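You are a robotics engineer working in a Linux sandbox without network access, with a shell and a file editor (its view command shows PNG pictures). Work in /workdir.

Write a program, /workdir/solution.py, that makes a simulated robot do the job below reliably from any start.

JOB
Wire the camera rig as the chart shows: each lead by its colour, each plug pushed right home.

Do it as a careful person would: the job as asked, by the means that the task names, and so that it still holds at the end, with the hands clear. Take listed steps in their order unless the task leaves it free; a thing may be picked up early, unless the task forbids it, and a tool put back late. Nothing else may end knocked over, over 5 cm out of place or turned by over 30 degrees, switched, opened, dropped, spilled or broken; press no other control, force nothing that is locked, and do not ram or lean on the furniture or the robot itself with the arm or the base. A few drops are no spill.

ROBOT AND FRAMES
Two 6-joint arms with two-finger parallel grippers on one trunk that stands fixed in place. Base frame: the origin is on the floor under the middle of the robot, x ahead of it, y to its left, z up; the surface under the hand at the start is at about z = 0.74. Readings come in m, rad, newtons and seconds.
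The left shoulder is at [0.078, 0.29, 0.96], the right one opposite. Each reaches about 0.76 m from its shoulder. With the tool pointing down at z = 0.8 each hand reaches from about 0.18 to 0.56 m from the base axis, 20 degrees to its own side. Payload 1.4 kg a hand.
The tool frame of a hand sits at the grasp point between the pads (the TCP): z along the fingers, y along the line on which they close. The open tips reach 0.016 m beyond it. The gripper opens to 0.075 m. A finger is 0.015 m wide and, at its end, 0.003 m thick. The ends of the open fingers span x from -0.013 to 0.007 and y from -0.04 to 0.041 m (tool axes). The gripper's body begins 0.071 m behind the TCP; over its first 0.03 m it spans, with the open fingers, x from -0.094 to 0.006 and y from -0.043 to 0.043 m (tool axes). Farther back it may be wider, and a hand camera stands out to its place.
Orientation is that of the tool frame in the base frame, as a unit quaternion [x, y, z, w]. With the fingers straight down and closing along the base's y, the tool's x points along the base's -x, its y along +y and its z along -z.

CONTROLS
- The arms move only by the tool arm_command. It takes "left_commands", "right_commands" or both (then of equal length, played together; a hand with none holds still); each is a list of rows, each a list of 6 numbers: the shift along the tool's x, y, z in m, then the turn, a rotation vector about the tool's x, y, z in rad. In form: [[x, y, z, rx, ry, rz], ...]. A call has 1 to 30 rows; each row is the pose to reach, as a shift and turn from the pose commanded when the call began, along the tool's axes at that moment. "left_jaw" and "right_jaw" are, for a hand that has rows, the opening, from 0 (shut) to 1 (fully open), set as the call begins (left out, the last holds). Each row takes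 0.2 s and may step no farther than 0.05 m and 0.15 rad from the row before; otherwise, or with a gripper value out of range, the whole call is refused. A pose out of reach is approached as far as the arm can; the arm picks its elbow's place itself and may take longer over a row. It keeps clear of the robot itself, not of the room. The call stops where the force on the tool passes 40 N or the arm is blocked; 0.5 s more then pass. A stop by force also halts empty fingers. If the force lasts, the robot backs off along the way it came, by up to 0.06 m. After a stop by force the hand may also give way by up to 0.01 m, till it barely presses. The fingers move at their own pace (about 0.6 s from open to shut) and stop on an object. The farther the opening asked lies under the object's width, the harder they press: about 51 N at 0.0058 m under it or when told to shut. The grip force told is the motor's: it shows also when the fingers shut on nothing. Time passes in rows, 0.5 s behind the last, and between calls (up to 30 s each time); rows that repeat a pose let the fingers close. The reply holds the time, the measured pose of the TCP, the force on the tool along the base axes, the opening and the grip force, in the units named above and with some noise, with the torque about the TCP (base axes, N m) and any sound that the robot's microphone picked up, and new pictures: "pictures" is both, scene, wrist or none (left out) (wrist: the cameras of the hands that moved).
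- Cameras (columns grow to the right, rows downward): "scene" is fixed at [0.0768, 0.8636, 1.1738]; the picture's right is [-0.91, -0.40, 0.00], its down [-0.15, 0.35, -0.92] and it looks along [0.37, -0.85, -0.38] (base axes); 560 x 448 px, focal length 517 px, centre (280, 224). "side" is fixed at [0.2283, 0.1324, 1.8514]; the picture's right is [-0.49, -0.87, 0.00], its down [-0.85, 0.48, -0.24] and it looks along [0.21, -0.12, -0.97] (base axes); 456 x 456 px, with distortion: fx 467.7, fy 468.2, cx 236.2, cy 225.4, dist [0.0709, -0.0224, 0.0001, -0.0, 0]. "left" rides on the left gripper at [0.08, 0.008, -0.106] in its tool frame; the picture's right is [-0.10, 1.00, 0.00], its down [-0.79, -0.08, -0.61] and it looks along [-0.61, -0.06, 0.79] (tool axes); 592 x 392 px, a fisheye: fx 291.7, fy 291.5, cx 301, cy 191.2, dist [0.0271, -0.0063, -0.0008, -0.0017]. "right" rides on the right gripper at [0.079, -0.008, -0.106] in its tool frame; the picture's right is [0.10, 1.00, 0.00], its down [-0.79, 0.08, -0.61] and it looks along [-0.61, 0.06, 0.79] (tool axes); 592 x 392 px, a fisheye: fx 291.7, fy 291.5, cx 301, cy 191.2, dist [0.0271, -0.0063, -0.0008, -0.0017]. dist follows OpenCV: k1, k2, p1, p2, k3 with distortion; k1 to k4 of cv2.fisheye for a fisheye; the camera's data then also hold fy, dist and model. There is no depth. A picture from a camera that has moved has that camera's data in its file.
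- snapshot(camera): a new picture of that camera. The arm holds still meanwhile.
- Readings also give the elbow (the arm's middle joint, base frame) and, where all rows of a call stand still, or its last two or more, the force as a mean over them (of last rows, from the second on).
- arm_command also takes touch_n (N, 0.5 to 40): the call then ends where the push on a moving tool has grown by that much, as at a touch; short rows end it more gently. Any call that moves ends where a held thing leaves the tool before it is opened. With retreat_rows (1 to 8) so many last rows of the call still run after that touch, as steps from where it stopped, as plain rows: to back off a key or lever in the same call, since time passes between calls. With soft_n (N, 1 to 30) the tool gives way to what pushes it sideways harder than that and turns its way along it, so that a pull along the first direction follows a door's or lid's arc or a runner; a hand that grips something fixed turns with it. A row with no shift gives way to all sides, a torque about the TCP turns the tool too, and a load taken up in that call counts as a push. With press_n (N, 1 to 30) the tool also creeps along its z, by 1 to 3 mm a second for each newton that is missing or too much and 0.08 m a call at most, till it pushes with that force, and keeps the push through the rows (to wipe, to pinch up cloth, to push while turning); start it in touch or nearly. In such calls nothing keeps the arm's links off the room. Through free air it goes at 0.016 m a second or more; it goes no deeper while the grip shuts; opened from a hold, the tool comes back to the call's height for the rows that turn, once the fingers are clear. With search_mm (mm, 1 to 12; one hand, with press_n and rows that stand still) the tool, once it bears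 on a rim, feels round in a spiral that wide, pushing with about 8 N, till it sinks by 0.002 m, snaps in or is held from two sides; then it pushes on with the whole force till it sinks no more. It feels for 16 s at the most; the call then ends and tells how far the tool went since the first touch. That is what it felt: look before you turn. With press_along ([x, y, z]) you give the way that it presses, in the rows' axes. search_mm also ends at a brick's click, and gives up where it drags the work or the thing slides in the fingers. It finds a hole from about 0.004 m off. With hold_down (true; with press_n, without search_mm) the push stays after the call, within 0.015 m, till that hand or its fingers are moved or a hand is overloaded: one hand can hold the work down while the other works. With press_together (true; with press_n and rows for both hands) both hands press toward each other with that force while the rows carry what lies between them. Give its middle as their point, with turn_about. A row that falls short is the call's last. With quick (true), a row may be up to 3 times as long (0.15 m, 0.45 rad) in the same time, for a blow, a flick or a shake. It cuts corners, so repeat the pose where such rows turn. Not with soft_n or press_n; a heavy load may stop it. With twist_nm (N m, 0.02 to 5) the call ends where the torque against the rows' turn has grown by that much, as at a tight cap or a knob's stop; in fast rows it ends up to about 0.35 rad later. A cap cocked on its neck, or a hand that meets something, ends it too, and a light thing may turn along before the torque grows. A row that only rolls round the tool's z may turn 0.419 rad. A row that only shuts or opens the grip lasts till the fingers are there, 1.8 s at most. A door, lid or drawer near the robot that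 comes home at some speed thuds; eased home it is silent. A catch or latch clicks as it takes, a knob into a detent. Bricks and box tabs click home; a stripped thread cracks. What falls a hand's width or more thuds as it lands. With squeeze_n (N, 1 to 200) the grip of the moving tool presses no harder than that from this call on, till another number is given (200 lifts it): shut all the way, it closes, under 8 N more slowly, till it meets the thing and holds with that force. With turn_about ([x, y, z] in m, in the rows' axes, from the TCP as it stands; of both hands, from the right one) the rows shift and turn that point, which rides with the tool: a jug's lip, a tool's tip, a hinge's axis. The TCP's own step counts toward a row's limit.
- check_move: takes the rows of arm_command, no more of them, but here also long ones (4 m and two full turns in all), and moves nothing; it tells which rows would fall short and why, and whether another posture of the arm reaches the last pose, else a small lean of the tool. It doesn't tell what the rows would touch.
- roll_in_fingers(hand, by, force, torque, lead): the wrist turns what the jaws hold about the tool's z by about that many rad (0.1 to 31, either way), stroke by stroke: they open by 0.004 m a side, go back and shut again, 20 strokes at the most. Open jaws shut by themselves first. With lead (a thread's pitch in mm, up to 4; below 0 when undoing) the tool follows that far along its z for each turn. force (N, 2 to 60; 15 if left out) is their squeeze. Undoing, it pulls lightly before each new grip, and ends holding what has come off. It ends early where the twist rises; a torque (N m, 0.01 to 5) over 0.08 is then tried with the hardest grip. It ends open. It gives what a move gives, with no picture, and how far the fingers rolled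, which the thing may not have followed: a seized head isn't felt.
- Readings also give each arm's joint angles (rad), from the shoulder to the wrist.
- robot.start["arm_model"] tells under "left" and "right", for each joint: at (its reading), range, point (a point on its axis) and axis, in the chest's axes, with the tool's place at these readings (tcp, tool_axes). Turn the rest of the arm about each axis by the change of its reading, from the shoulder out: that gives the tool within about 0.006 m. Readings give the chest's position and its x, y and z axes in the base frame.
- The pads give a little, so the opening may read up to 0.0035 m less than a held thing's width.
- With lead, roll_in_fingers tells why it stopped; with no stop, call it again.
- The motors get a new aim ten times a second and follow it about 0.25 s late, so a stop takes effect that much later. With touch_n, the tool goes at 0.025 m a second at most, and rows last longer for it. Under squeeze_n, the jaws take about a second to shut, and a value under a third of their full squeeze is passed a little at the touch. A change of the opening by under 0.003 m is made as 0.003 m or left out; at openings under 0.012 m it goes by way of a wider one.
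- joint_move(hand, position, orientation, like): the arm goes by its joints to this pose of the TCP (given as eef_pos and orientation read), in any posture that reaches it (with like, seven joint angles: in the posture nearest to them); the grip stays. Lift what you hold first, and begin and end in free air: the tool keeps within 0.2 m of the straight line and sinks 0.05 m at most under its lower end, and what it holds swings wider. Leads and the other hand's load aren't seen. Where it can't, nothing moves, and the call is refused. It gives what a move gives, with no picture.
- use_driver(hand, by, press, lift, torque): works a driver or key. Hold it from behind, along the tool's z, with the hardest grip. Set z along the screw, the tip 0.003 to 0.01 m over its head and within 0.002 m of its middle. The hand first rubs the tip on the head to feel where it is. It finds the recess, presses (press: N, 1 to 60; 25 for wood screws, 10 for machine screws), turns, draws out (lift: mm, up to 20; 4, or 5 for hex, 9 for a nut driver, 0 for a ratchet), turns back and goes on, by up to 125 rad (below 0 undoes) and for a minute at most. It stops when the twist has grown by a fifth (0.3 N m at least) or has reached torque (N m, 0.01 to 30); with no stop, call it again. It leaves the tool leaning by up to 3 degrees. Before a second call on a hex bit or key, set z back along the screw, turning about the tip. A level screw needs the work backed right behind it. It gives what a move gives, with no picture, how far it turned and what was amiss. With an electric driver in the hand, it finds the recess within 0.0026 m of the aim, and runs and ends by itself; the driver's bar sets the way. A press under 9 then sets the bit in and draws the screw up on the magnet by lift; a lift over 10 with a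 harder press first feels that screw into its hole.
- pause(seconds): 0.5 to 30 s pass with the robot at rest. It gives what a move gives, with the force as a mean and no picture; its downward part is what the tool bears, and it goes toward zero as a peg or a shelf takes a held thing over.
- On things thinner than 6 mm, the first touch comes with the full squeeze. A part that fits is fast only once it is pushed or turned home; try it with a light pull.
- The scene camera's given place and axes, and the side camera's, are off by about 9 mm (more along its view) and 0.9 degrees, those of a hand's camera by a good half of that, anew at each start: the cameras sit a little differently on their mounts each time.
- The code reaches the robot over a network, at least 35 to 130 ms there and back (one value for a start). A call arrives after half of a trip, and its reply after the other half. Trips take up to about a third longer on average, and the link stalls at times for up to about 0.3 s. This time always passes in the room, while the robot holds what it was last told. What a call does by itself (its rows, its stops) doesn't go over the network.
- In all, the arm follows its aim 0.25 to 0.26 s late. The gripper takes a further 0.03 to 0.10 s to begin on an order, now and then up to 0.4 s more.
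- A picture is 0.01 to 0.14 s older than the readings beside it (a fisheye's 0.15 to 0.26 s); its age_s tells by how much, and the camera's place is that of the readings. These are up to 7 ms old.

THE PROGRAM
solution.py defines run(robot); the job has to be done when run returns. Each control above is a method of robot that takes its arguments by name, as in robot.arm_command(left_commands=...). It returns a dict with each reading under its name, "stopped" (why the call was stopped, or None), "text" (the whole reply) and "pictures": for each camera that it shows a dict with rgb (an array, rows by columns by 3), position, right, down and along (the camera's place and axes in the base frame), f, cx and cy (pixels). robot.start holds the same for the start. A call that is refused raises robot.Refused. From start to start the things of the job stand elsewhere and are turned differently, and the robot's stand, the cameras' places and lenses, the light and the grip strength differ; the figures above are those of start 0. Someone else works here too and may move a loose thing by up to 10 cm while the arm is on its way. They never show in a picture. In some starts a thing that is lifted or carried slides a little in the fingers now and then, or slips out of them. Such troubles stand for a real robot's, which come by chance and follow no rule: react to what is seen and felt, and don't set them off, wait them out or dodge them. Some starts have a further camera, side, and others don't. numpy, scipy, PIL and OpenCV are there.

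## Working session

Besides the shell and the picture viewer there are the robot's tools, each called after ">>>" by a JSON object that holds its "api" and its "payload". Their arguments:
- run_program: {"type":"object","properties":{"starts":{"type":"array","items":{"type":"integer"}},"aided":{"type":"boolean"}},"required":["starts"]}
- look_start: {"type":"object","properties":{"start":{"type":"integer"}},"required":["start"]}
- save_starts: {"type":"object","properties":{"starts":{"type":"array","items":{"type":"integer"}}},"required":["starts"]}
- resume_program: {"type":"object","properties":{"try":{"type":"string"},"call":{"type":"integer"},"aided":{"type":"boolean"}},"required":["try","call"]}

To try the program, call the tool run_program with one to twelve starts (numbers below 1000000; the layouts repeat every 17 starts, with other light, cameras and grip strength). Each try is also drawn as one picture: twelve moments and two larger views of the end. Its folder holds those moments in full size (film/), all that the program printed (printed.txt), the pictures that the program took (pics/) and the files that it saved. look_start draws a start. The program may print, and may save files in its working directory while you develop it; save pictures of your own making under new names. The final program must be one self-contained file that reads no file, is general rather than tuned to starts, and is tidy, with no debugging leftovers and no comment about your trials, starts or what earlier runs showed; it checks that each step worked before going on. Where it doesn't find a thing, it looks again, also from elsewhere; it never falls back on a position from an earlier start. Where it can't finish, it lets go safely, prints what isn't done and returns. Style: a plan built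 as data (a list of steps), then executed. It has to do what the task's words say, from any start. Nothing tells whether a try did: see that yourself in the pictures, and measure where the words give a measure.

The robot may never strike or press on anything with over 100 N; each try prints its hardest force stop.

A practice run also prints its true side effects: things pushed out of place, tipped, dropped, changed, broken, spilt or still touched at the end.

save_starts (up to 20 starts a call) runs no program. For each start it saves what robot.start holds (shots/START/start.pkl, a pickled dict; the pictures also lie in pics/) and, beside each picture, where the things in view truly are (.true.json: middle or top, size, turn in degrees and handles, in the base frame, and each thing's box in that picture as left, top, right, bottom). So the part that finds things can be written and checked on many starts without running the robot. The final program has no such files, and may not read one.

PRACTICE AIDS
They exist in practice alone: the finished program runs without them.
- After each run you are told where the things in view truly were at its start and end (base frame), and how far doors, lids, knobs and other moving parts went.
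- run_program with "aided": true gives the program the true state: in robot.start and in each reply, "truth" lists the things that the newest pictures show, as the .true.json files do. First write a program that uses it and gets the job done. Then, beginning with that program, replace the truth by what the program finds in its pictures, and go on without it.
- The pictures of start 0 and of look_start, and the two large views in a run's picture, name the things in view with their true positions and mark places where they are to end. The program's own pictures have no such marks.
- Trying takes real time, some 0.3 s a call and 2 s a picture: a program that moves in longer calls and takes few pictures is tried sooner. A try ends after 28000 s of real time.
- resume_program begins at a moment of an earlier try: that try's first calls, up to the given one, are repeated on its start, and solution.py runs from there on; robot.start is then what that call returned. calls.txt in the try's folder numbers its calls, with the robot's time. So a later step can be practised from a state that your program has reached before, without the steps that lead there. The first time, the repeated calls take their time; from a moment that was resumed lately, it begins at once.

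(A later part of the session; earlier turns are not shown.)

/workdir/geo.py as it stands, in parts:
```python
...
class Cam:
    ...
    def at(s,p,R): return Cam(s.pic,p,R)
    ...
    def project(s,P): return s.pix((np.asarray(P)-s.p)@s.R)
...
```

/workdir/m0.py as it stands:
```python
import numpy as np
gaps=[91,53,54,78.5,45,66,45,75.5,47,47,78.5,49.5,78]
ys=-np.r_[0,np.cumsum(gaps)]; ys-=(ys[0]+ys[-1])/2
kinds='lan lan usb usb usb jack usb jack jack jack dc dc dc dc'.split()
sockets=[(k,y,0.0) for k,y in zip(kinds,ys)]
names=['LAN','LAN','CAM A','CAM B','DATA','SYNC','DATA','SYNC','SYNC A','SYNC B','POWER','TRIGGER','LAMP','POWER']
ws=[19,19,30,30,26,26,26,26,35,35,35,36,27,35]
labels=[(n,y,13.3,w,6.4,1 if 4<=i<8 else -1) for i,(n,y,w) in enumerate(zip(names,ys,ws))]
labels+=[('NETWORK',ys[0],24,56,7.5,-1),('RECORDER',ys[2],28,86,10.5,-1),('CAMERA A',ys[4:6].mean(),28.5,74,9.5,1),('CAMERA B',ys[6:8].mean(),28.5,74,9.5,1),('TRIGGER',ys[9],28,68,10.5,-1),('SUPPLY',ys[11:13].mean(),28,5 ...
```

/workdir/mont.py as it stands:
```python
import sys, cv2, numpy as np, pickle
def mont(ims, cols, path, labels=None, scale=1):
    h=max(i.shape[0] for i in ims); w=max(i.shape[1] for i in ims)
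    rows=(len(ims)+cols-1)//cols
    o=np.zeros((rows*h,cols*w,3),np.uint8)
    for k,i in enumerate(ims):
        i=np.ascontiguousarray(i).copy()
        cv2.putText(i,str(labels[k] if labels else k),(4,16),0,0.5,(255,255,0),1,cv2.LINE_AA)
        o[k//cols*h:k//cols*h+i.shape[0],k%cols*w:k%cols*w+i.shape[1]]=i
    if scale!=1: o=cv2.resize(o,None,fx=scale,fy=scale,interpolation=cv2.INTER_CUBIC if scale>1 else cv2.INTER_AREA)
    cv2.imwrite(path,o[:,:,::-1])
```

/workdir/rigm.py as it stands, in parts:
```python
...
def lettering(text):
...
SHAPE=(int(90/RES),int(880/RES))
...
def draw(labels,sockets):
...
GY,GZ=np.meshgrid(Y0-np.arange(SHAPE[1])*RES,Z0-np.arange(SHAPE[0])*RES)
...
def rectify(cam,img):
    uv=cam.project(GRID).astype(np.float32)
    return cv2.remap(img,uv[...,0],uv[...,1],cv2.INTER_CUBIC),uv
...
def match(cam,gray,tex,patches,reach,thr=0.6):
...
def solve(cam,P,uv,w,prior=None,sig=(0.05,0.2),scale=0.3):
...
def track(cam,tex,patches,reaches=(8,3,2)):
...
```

View /workdir/v/a.png

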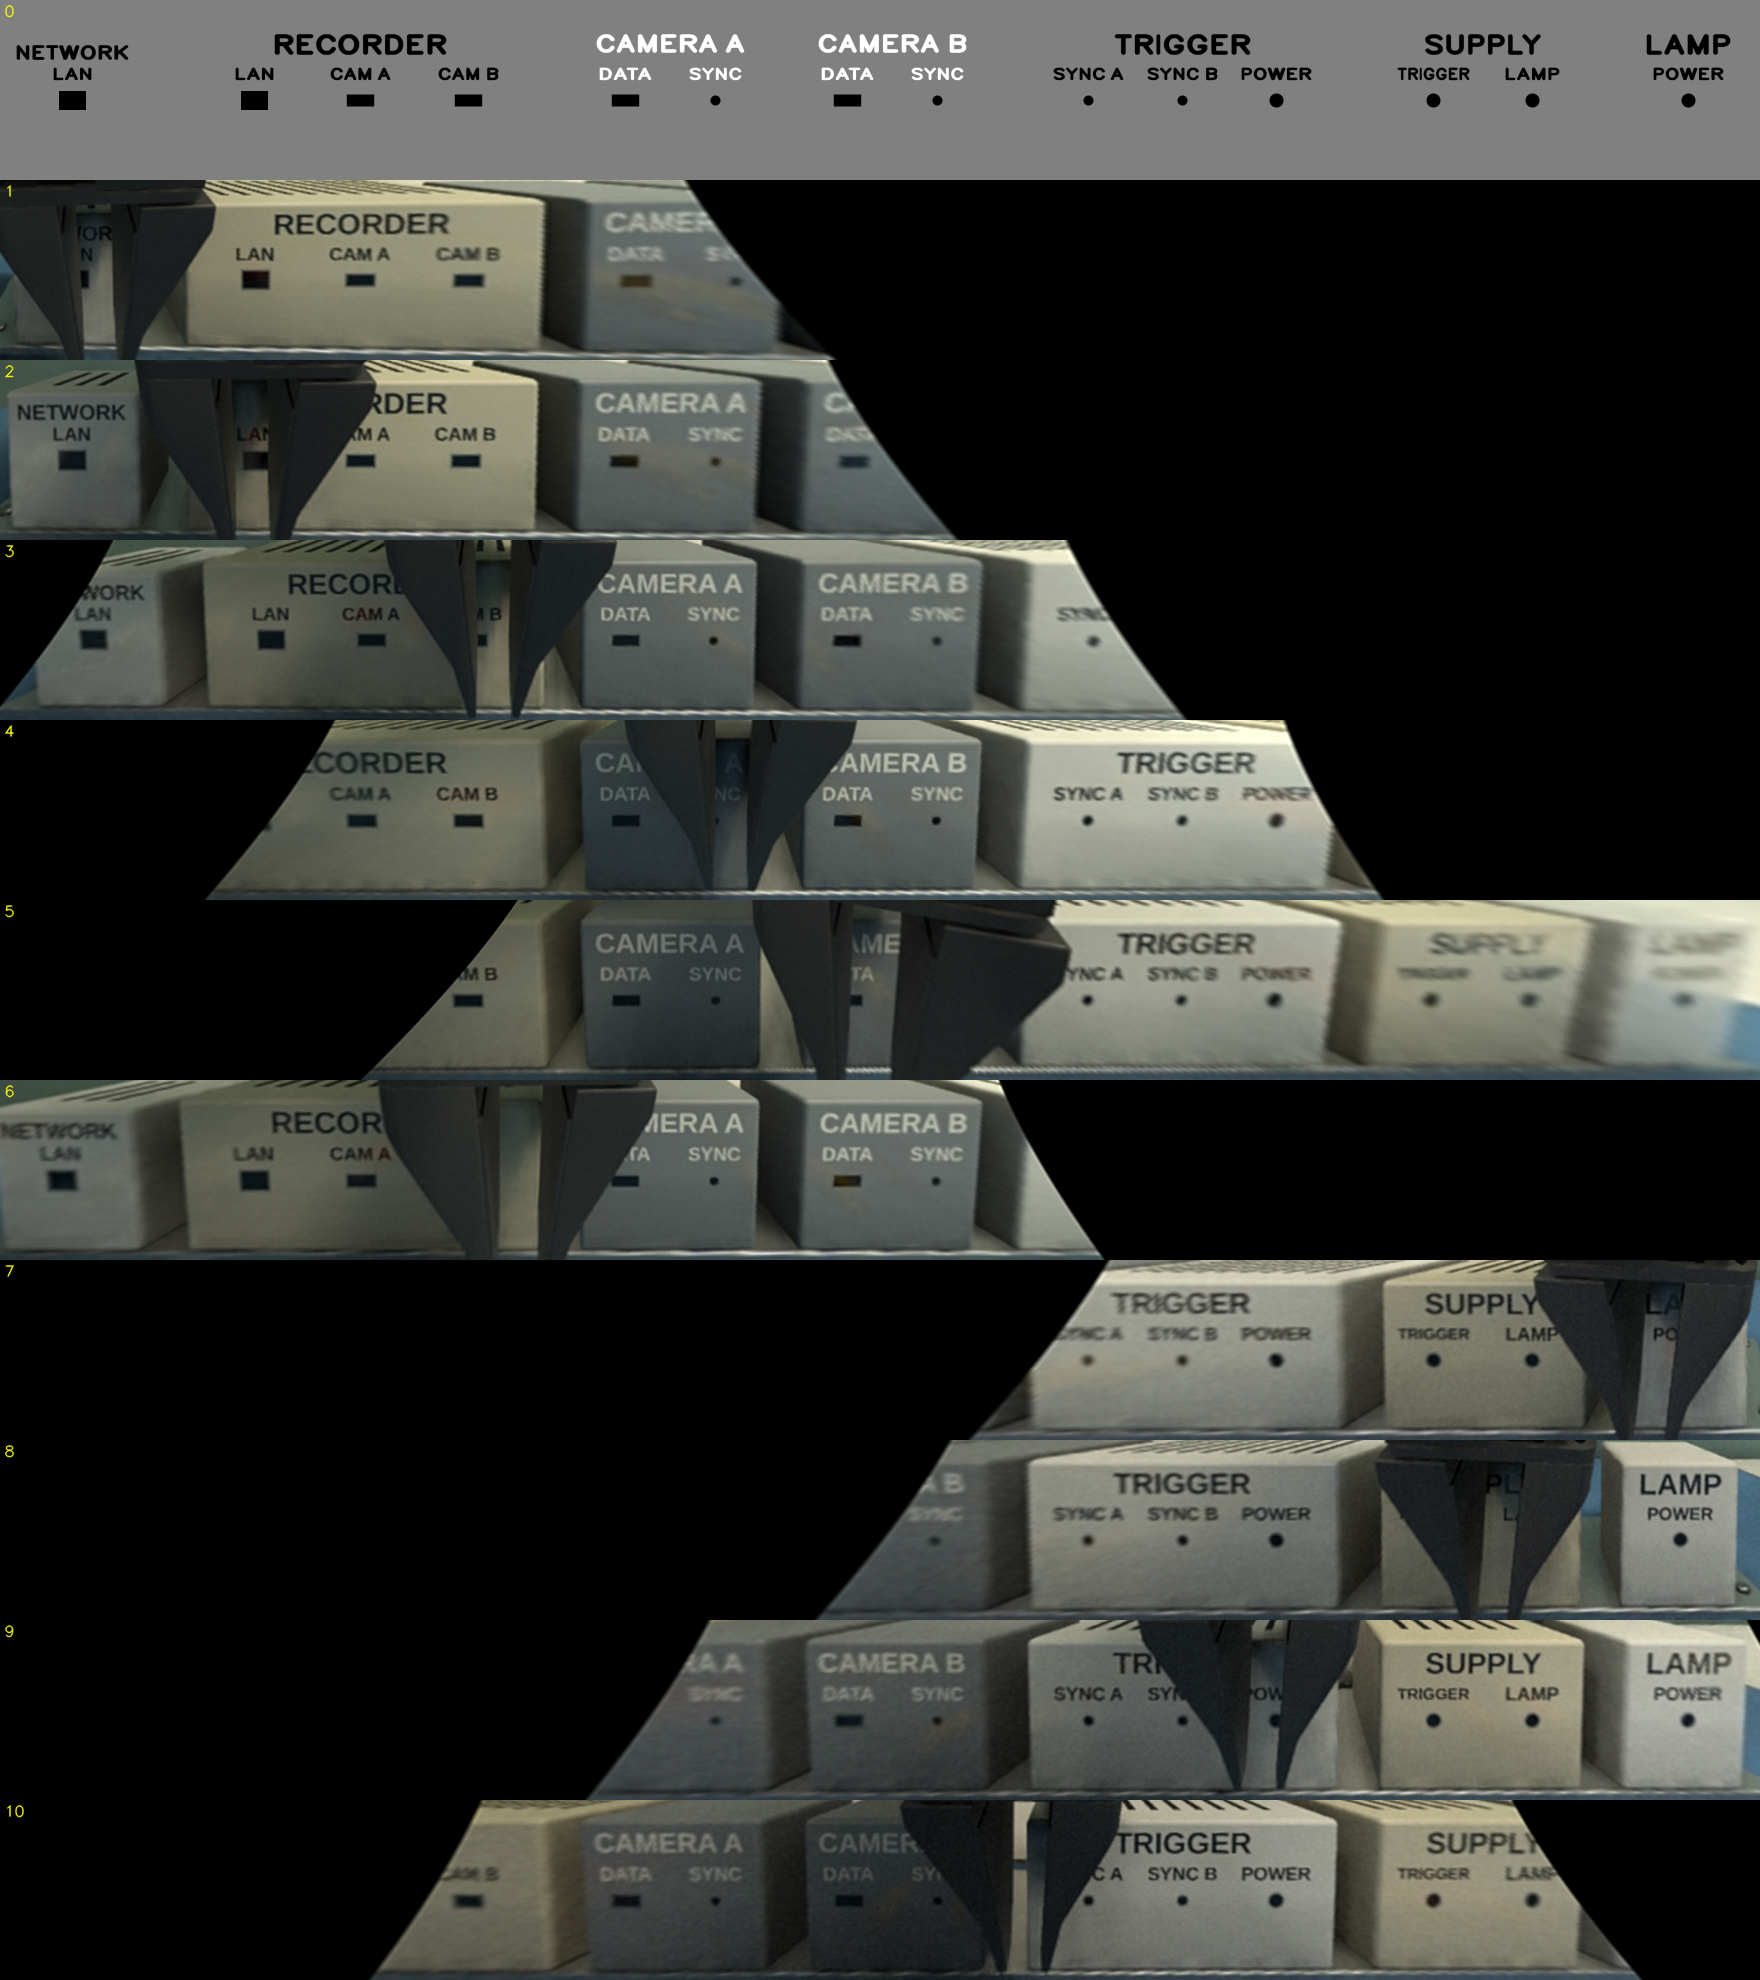

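```bash
cd /workdir; cat > ba1.py <<'E'
from geo import *
from rigm import *
from m0 import *
from scipy.optimize import least_squares
from scipy.sparse import lil_matrix
tex,patches=draw(labels,sockets)
st,log=pickle.load(open('runs/003_start0/log.pkl','rb'))
log0=pickle.load(open('runs/002_start0/log.pkl','rb'))
C=[(n,Cam(r['pictures'][n])) for n,p,R,r in log if r.get('pictures')]
C=C[:22]+C[64:86]+[(n,Cam(r['pictures'][n])) for n,p,R,r in log0 if n!='snap']
D=[]
for n,c in C:
    best=None
    for dz in (-.01,0,.01):
      for dy in (-.012,0,.012):
        c0=c.at(c.p-np.array([0.545,dy+(-0.01 if n=='left' else 0.025),0.778+dz]),c.R)
        r=track(c0,tex,patches)
        if r and (best is None or (r[4]<0.7).sum()>(best[4]<0.7).sum()): best=r
    if best is None or (best[4]<.7).sum()<10: continue
    gray=cv2.cvtColor(c.rgb,cv2.COLOR_RGB2GRAY).astype(np.float32)
    i,uv,q=match(best[0],gray,tex,patches,6,0.85)
    D.append((n,c,best[0],i,uv,q))
pickle.dump(D,open('ba1.pkl','wb'))
print(len(D))
E
python3 ba1.py; cat > ba2.py <<'E'
from geo import *
from rigm import *
from m0 import *
def ba(D,PP,iters=30,sx=0.003,free=None):
    n=len(PP); X=PP.copy(); cams=[d[2] for d in D]
    for it in range(iters):
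        N=3*n+6*len(D); H=np.zeros((N,N)); g=np.zeros(N); es=[]
        s=max(0.35,3*0.8**it)
        for k,(d,c) in enumerate(zip(D,cams)):
            i,uv=d[3],d[4]
            e=c.project(X[i])-uv
            Jp=np.stack([(c.project(X[i]+v)-uv-e)/1e-6 for v in np.eye(3)*1e-6],-1)
            Jr=np.stack([(c.at(c.p,Rot.from_rotvec(v).as_matrix()@c.R).project(X[i])-uv-e)/1e-6 for v in np.eye(3)*1e-6],-1)
            w=1/(1+(e**2).sum(1)/s**2)**2/0.15**2; es.append(np.linalg.norm(e,axis=1))
            for a in range(len(i)):
                idx=np.r_[3*i[a]:3*i[a]+3,3*n+6*k:3*n+6*k+6]; J=np.c_[Jp[a],-Jp[a],Jr[a]]
                H[np.ix_(idx,idx)]+=w[a]*J.T@J; g[idx]+=w[a]*J.T@e[a]
        pw=np.tile([1/sx**2,1/0.003**2,1/0.003**2],n)
        H[np.arange(3*n),np.arange(3*n)]+=pw; g[:3*n]+=pw*(X-PP).ravel()
        H[np.arange(3*n,N),np.arange(3*n,N)]+=1e3
        dx=-np.linalg.solve(H,g)
        X+=dx[:3*n].reshape(-1,3)
        cams=[c.at(c.p+v[:3],Rot.from_rotvec(v[3:]).as_matrix()@c.R) for c,v in zip(cams,dx[3*n:].reshape(-1,6))]
    es=np.concatenate(es); print('med',np.median(es),(es<.5).mean())
    return X,cams
if __name__=='__main__':
    tex,patches=draw(labels,sockets)
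    D=pickle.load(open('ba1.pkl','rb'))
    PP=np.array([(0,p[0],p[1]) for p in patches])/1000
    X,cams=ba(D,PP)
    cnt=np.bincount(np.concatenate([d[3] for d in D]),minlength=len(PP))
    for j in np.argsort(-PP[:,1]):
        p=patches[j]
        print(p[4],(labels if p[4]=='L' else sockets)[p[5]][0],cnt[j],np.round(X[j]*1000,2),np.round((X[j]-PP[j])*1000,2))
    pickle.dump((X,cams),open('ba2.pkl','wb'))
E
python3 ba2.py
```

```text
59
med 0.0397473255275752 1.0
L NETWORK 10 [ -0.45 425.86  24.4 ] [-0.45  0.86  0.4 ]
L NETWORK 7 [6.000e-02 4.123e+02 2.423e+01] [0.06 1.3  0.23]
L LAN 8 [3.0000e-01 4.0565e+02 1.2900e+01] [ 0.3   1.65 -0.4 ]
S lan 13 [ 1.4000e-01  4.0525e+02 -6.0000e-01] [ 0.14  1.25 -0.6 ]
L NETWORK 9 [-1.8000e-01  3.9809e+02  2.4310e+01] [-0.18  1.09  0.31]
L NETWORK 6 [-2.200e-01  3.843e+02  2.435e+01] [-0.22  1.3   0.35]
S lan 16 [ 1.6000e-01  3.1052e+02 -5.8000e-01] [ 0.16 -2.48 -0.58]
L LAN 16 [1.3000e-01 3.1074e+02 1.2950e+01] [ 0.13 -2.26 -0.35]
L RECORDER 17 [ -0.39 294.66  28.59] [-0.39 -2.2   0.59]
L RECORDER 18 [ -0.41 282.43  28.68] [-0.41 -2.14  0.68]
L RECORDER 20 [ -0.38 270.23  28.74] [-0.38 -2.06  0.74]
L CAM A 20 [1.6000e-01 2.6555e+02 1.3060e+01] [ 0.16 -1.95 -0.24]
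L RECORDER 20 [ -0.28 257.76  28.61] [-0.28 -2.24  0.61]
S usb 21 [ 2.3000e-01  2.5791e+02 -6.0000e-01] [ 0.23 -2.09 -0.6 ]
L CAM A 21 [1.7000e-01 2.5058e+02 1.3110e+01] [ 0.17 -1.92 -0.19]
L RECORDER 18 [ -0.28 245.61  28.57] [-0.28 -2.11  0.57]
L RECORDER 18 [ -0.26 233.31  28.59] [-0.26 -2.12  0.59]
L RECORDER 17 [ -0.27 221.22  28.56] [-0.27 -1.93  0.56]
L CAM B 17 [  0.23 213.12  13.03] [ 0.23 -0.38 -0.27]
S usb 22 [  0.28 205.31  -0.62] [ 0.28 -0.69 -0.62]
L CAM B 19 [  0.25 198.18  13.02] [ 0.25 -0.32 -0.28]
L CAMERA A 18 [ -0.21 135.72  28.72] [-0.21 -0.12  0.22]
L DATA 21 [  0.29 133.48  12.96] [ 0.29 -0.52 -0.34]
S usb 23 [  0.33 127.39  -0.63] [ 0.33 -0.11 -0.63]
L CAMERA A 20 [ -0.21 123.44  28.84] [-0.21 -0.06  0.34]
L DATA 23 [  0.31 121.11  13.02] [ 0.31  0.11 -0.28]
L CAMERA A 20 [ -0.22 111.19  28.78] [-0.22  0.02  0.28]
L CAMERA A 20 [-0.19 99.22 28.67] [-0.19  0.39  0.17]
L SYNC 26 [ 0.31 89.71 12.98] [ 0.31  0.71 -0.32]
L CAMERA A 23 [-0.18 86.88 28.67] [-0.18  0.38  0.17]
S jack 28 [ 0.35 83.22 -0.67] [ 0.35  0.72 -0.67]
L SYNC 26 [ 0.3  76.94 12.97] [ 0.3   0.94 -0.33]
L CAMERA A 23 [-0.15 75.15 28.7 ] [-0.15  0.98  0.2 ]
L CAMERA B 24 [-0.18 25.25 28.72] [-0.18  0.42  0.22]
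L DATA 26 [ 0.29 23.14 12.99] [ 0.29  0.14 -0.31]
S usb 25 [ 0.35 16.92 -0.61] [ 0.35  0.42 -0.61]
L CAMERA B 21 [-0.19 13.01 28.85] [-0.19  0.51  0.35]
L DATA 23 [ 0.3  10.79 13.06] [ 0.3   0.79 -0.24]
L CAMERA B 24 [-0.21  0.92 28.79] [-0.21  0.76  0.29]
L CAMERA B 23 [ -0.2  -11.04  28.68] [-0.2   1.13  0.18]
L SYNC 24 [  0.31 -20.72  13.02] [ 0.31  1.28 -0.28]
L CAMERA B 23 [ -0.19 -23.21  28.69] [-0.19  1.29  0.19]
S jack 26 [  0.27 -27.18  -0.61] [ 0.27  1.32 -0.61]
L SYNC 25 [  0.27 -33.49  13.01] [ 0.27  1.51 -0.29]
L CAMERA B 26 [ -0.23 -34.73  28.75] [-0.23  2.11  0.25]
L SYNC A 23 [  0.23 -91.09  13.03] [ 0.23  1.24 -0.27]
L SYNC A 21 [   0.22 -102.59   13.04] [ 0.22  1.41 -0.26]
S jack 22 [   0.19 -102.72   -0.5 ] [ 0.19  1.28 -0.5 ]
L SYNC A 22 [   0.19 -114.12   13.04] [ 0.19  1.54 -0.26]
L TRIGGER 23 [  -0.28 -122.11   28.64] [-0.28  1.69  0.64]
L TRIGGER 24 [  -0.3  -135.8    28.57] [-0.3   1.6   0.57]
L SYNC B 26 [   0.19 -138.16   13.05] [ 0.19  1.17 -0.25]
L SYNC B 23 [   0.19 -149.66   13.05] [ 0.19  1.34 -0.25]
L TRIGGER 18 [  -0.3  -149.5    28.76] [-0.3   1.5   0.76]
S jack 27 [   0.16 -149.88   -0.48] [ 0.16  1.12 -0.48]
L SYNC B 26 [   0.17 -161.16   13.04] [ 0.17  1.5  -0.26]
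L TRIGGER 12 [  -0.3  -163.5    28.69] [-0.3   1.1   0.69]
L TRIGGER 23 [  -0.32 -176.94   28.57] [-0.32  1.26  0.57]
L POWER 24 [ 1.7000e-01 -1.8562e+02  1.3010e+01] [ 0.17  0.71 -0.29]
L POWER 23 [ 1.8000e-01 -1.9718e+02  1.2970e+01] [ 0.18  0.82 -0.33]
S dc 25 [ 1.5000e-01 -1.9699e+02 -4.7000e-01] [ 0.15  1.01 -0.47]
L POWER 24 [ 1.6000e-01 -2.0838e+02  1.3000e+01] [ 0.16  1.28 -0.3 ]
L TRIGGER 18 [ 1.5000e-01 -2.6419e+02  1.2860e+01] [ 0.15  0.31 -0.44]
L TRIGGER 19 [ 1.3000e-01 -2.7631e+02  1.3050e+01] [ 0.13  0.19 -0.25]
S dc 20 [ 1.1000e-01 -2.7648e+02 -4.3000e-01] [ 0.11  0.02 -0.43]
L SUPPLY 17 [  -0.37 -279.57   28.68] [-0.37 -0.07  0.68]
L TRIGGER 19 [ 1.2000e-01 -2.8843e+02  1.3000e+01] [ 0.12  0.07 -0.3 ]
L SUPPLY 17 [  -0.34 -294.31   28.49] [-0.34 -0.31  0.49]
L SUPPLY 16 [  -0.35 -308.76   28.55] [-0.35 -0.26  0.55]
L LAMP 16 [ 1.200e-01 -3.200e+02  1.309e+01] [ 0.12 -0.75 -0.21]
L SUPPLY 14 [  -0.33 -323.31   28.6 ] [-0.33 -0.31  0.6 ]
S dc 19 [ 1.1000e-01 -3.2667e+02 -4.2000e-01] [ 0.11 -0.67 -0.42]
L LAMP 15 [ 1.2000e-01 -3.3337e+02  1.3200e+01] [ 0.12 -0.62 -0.1 ]
L LAMP 12 [-3.0000e-01 -3.9195e+02  2.8620e+01] [-0.3  -1.95  0.62]
L POWER 13 [ 1.3000e-01 -3.9469e+02  1.3040e+01] [ 0.13 -2.36 -0.26]
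L POWER 15 [ 9.0000e-02 -4.0621e+02  1.3030e+01] [ 0.09 -2.21 -0.27]
S dc 16 [ 6.0000e-02 -4.0602e+02 -3.8000e-01] [ 0.06 -2.02 -0.38]
L LAMP 10 [-3.8000e-01 -4.0611e+02  2.8950e+01] [-0.38 -2.11  0.95]
L POWER 14 [ 2.400e-01 -4.175e+02  1.300e+01] [ 0.24 -1.83 -0.3 ]
L LAMP 13 [-3.5000e-01 -4.2038e+02  2.8690e+01] [-0.35 -2.38  0.69]
```

```bash
cd /workdir; cat > ba3.py <<'E'
from geo import *
import rigm
from rigm import *
from m0 import *
from ba2 import ba
from mont import mont
from scipy.optimize import minimize
np.set_printoptions(suppress=True)
D=pickle.load(open('ba1.pkl','rb'))
X,cams=pickle.load(open('ba2.pkl','rb'))
tex,patches=draw(labels,sockets)
PP=np.array([(0,p[0],p[1]) for p in patches])/1000
D=[(d[0],d[1],c,*d[3:]) for d,c in zip(D,cams)]
X0=X.copy(); X0[:,0]=0; 
X,cams=ba(D,X0,sx=1e-6,iters=20)
dz=np.mean([X[j,2] for j,p in enumerate(patches) if p[4]=='S'])
cams=[c.at(c.p-[0,0,dz],c.R) for c in cams]; X[:,2]-=dz
acc=np.zeros(SHAPE+(3,)); W=np.zeros(SHAPE)
for d,c in zip(D,cams):
    rect,uv=rectify(c,c.rgb.astype(np.float32))
    s=np.linalg.norm(np.gradient(uv,axis=1),axis=-1)*np.linalg.norm(np.gradient(uv,axis=0),axis=-1)
    m=np.zeros(SHAPE)
    for i,q in zip(d[3],d[5]):
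        if q<0.9: continue
        y,z=X[i,1:]*1000; hw,hh=patches[i][2:4]
        m[(abs(GY-y)<hw+1)&(abs(GZ-z)<hh+1)]=1
    g=cv2.cvtColor(rect,cv2.COLOR_RGB2GRAY)
    w=cv2.GaussianBlur(m,(0,0),2)*m*s**2
    lo=cv2.GaussianBlur(g*m,(0,0),25)/(cv2.GaussianBlur(m,(0,0),25)+1e-6)
    acc+=w[...,None]*rect/(lo[...,None]+1e-3); W+=w
mos=acc/(W[...,None]+1e-9)
pickle.dump((X,cams,mos,W),open('ba3.pkl','wb'))
g=mos.mean(2).astype(np.float32)
L2=[]
for li,l in enumerate(labels):
    js=[j for j,p in enumerate(patches) if p[4]=='L' and p[5]==li]
    y0,z0=X[js,1].mean()*1000,X[js,2].mean()*1000
    G=lettering(l[0])
    m=(abs(GY-y0)<l[3]/2+1.5)&(abs(GZ-z0)<l[4]/2+2)&(W>0)
    def cost(x):
        y,z,w,h,sg=x
        Gb=cv2.GaussianBlur(np.pad(G,60),(0,0),abs(sg)*69/h)
        u=((y-GY[m])/w*G.shape[1]+(G.shape[1]-1)/2+60); v=((z-GZ[m])/h*69+34+60)
        from scipy.ndimage import map_coordinates
        t=map_coordinates(Gb,[v,u],order=1)
        return -l[5]*np.corrcoef(t,g[m])[0,1]
    x0=np.array([y0,z0,l[3],l[4],0.5])
    r=minimize(cost,x0,method='Nelder-Mead',options=dict(initial_simplex=np.vstack([x0,x0+np.diag([.3,.3,.5,.3,.2])]),xatol=0.01))
    print(l[0],np.round(r.x,2),round(r.fun,3),'nat w/h',round(G.shape[1]/69,2),round(r.x[2]/r.x[3],2))
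    L2.append((l[0],*r.x[:4],l[5]))
S2=[(s[0],*(X[[j for j,p in enumerate(patches) if p[4]=='S' and p[5]==i][0],1:]*1000)) for i,s in enumerate(sockets)]
print(np.round([s[1:] for s in S2],2).T)
pickle.dump((L2,S2),open('m1.pkl','wb'))
tex,_=draw(L2,S2)
a=(mos*110).clip(0,255).astype(np.uint8); b=np.repeat((128+127*tex).clip(0,255).astype(np.uint8)[...,None],3,2)
mont([a[20:130,:880],b[20:130,:880],a[20:130,880:],b[20:130,880:]],1,'v/a.png',scale=2)
E
python3 ba3.py
```

```text
med 0.07191598151010628 0.999360204734485
LAN [405.23  13.7   18.91   7.25   0.59] -0.973 nat w/h 2.78 2.61
LAN [310.6   13.7   18.92   7.22   0.51] -0.976 nat w/h 2.78 2.62
CAM A [257.9   13.72  29.89   7.02   0.51] -0.968 nat w/h 4.61 4.26
CAM B [205.56  13.68  29.86   6.88   0.47] -0.966 nat w/h 4.62 4.34
DATA [127.35  13.61  24.72   7.18   0.51] -0.974 nat w/h 3.67 3.44
SYNC [83.41 13.62 25.39  7.1   0.52] -0.976 nat w/h 3.94 3.58
DATA [17.22 13.63 24.69  7.19  0.54] -0.976 nat w/h 3.67 3.44
SYNC [-26.86  13.64  25.42   7.12   0.58] -0.976 nat w/h 3.94 3.57
SYNC A [-102.34   13.69   34.5     6.98    0.55] -0.981 nat w/h 5.35 4.95
SYNC B [-149.45   13.69   34.47    6.91    0.55] -0.979 nat w/h 5.36 4.99
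POWER [-196.89   13.62   34.35    6.79    0.53] -0.958 nat w/h 5.35 5.06
TRIGGER [-276.27   13.66   36.45    5.81    0.57] -0.97 nat w/h 6.57 6.28
LAMP [-326.79   13.76   26.66    7.      0.54] -0.969 nat w/h 3.96 3.81
POWER [-406.48   13.65   34.38    6.82    0.55] -0.959 nat w/h 5.35 5.04
NETWORK [404.98  24.88  55.85   8.17   0.51] -0.951 nat w/h 7.38 6.84
RECORDER [257.75  29.17  85.59  11.08   0.44] -0.946 nat w/h 8.16 7.72
CAMERA A [105.33  29.35  72.7   10.21   0.43] -0.939 nat w/h 7.67 7.12
CAMERA B [-4.74 29.35 72.06 10.16  0.49] -0.947 nat w/h 7.68 7.09
TRIGGER [-149.31   29.16   68.53   11.02    0.46] -0.949 nat w/h 6.57 6.22
SUPPLY [-301.6    29.2    58.34   11.1     0.46] -0.967 nat w/h 5.59 5.26
LAMP [-406.61   29.33   42.9    11.34    0.45] -0.94 nat w/h 3.96 3.78
[[ 405.24  310.4   257.76  205.2   127.38   83.32   17.09  -26.97 -102.48
  -149.69 -196.86 -276.55 -326.89 -406.61]
 [  -0.1    -0.06   -0.04   -0.02   -0.02   -0.05   -0.     -0.02    0.04
     0.04    0.04    0.06    0.07    0.06]]
```

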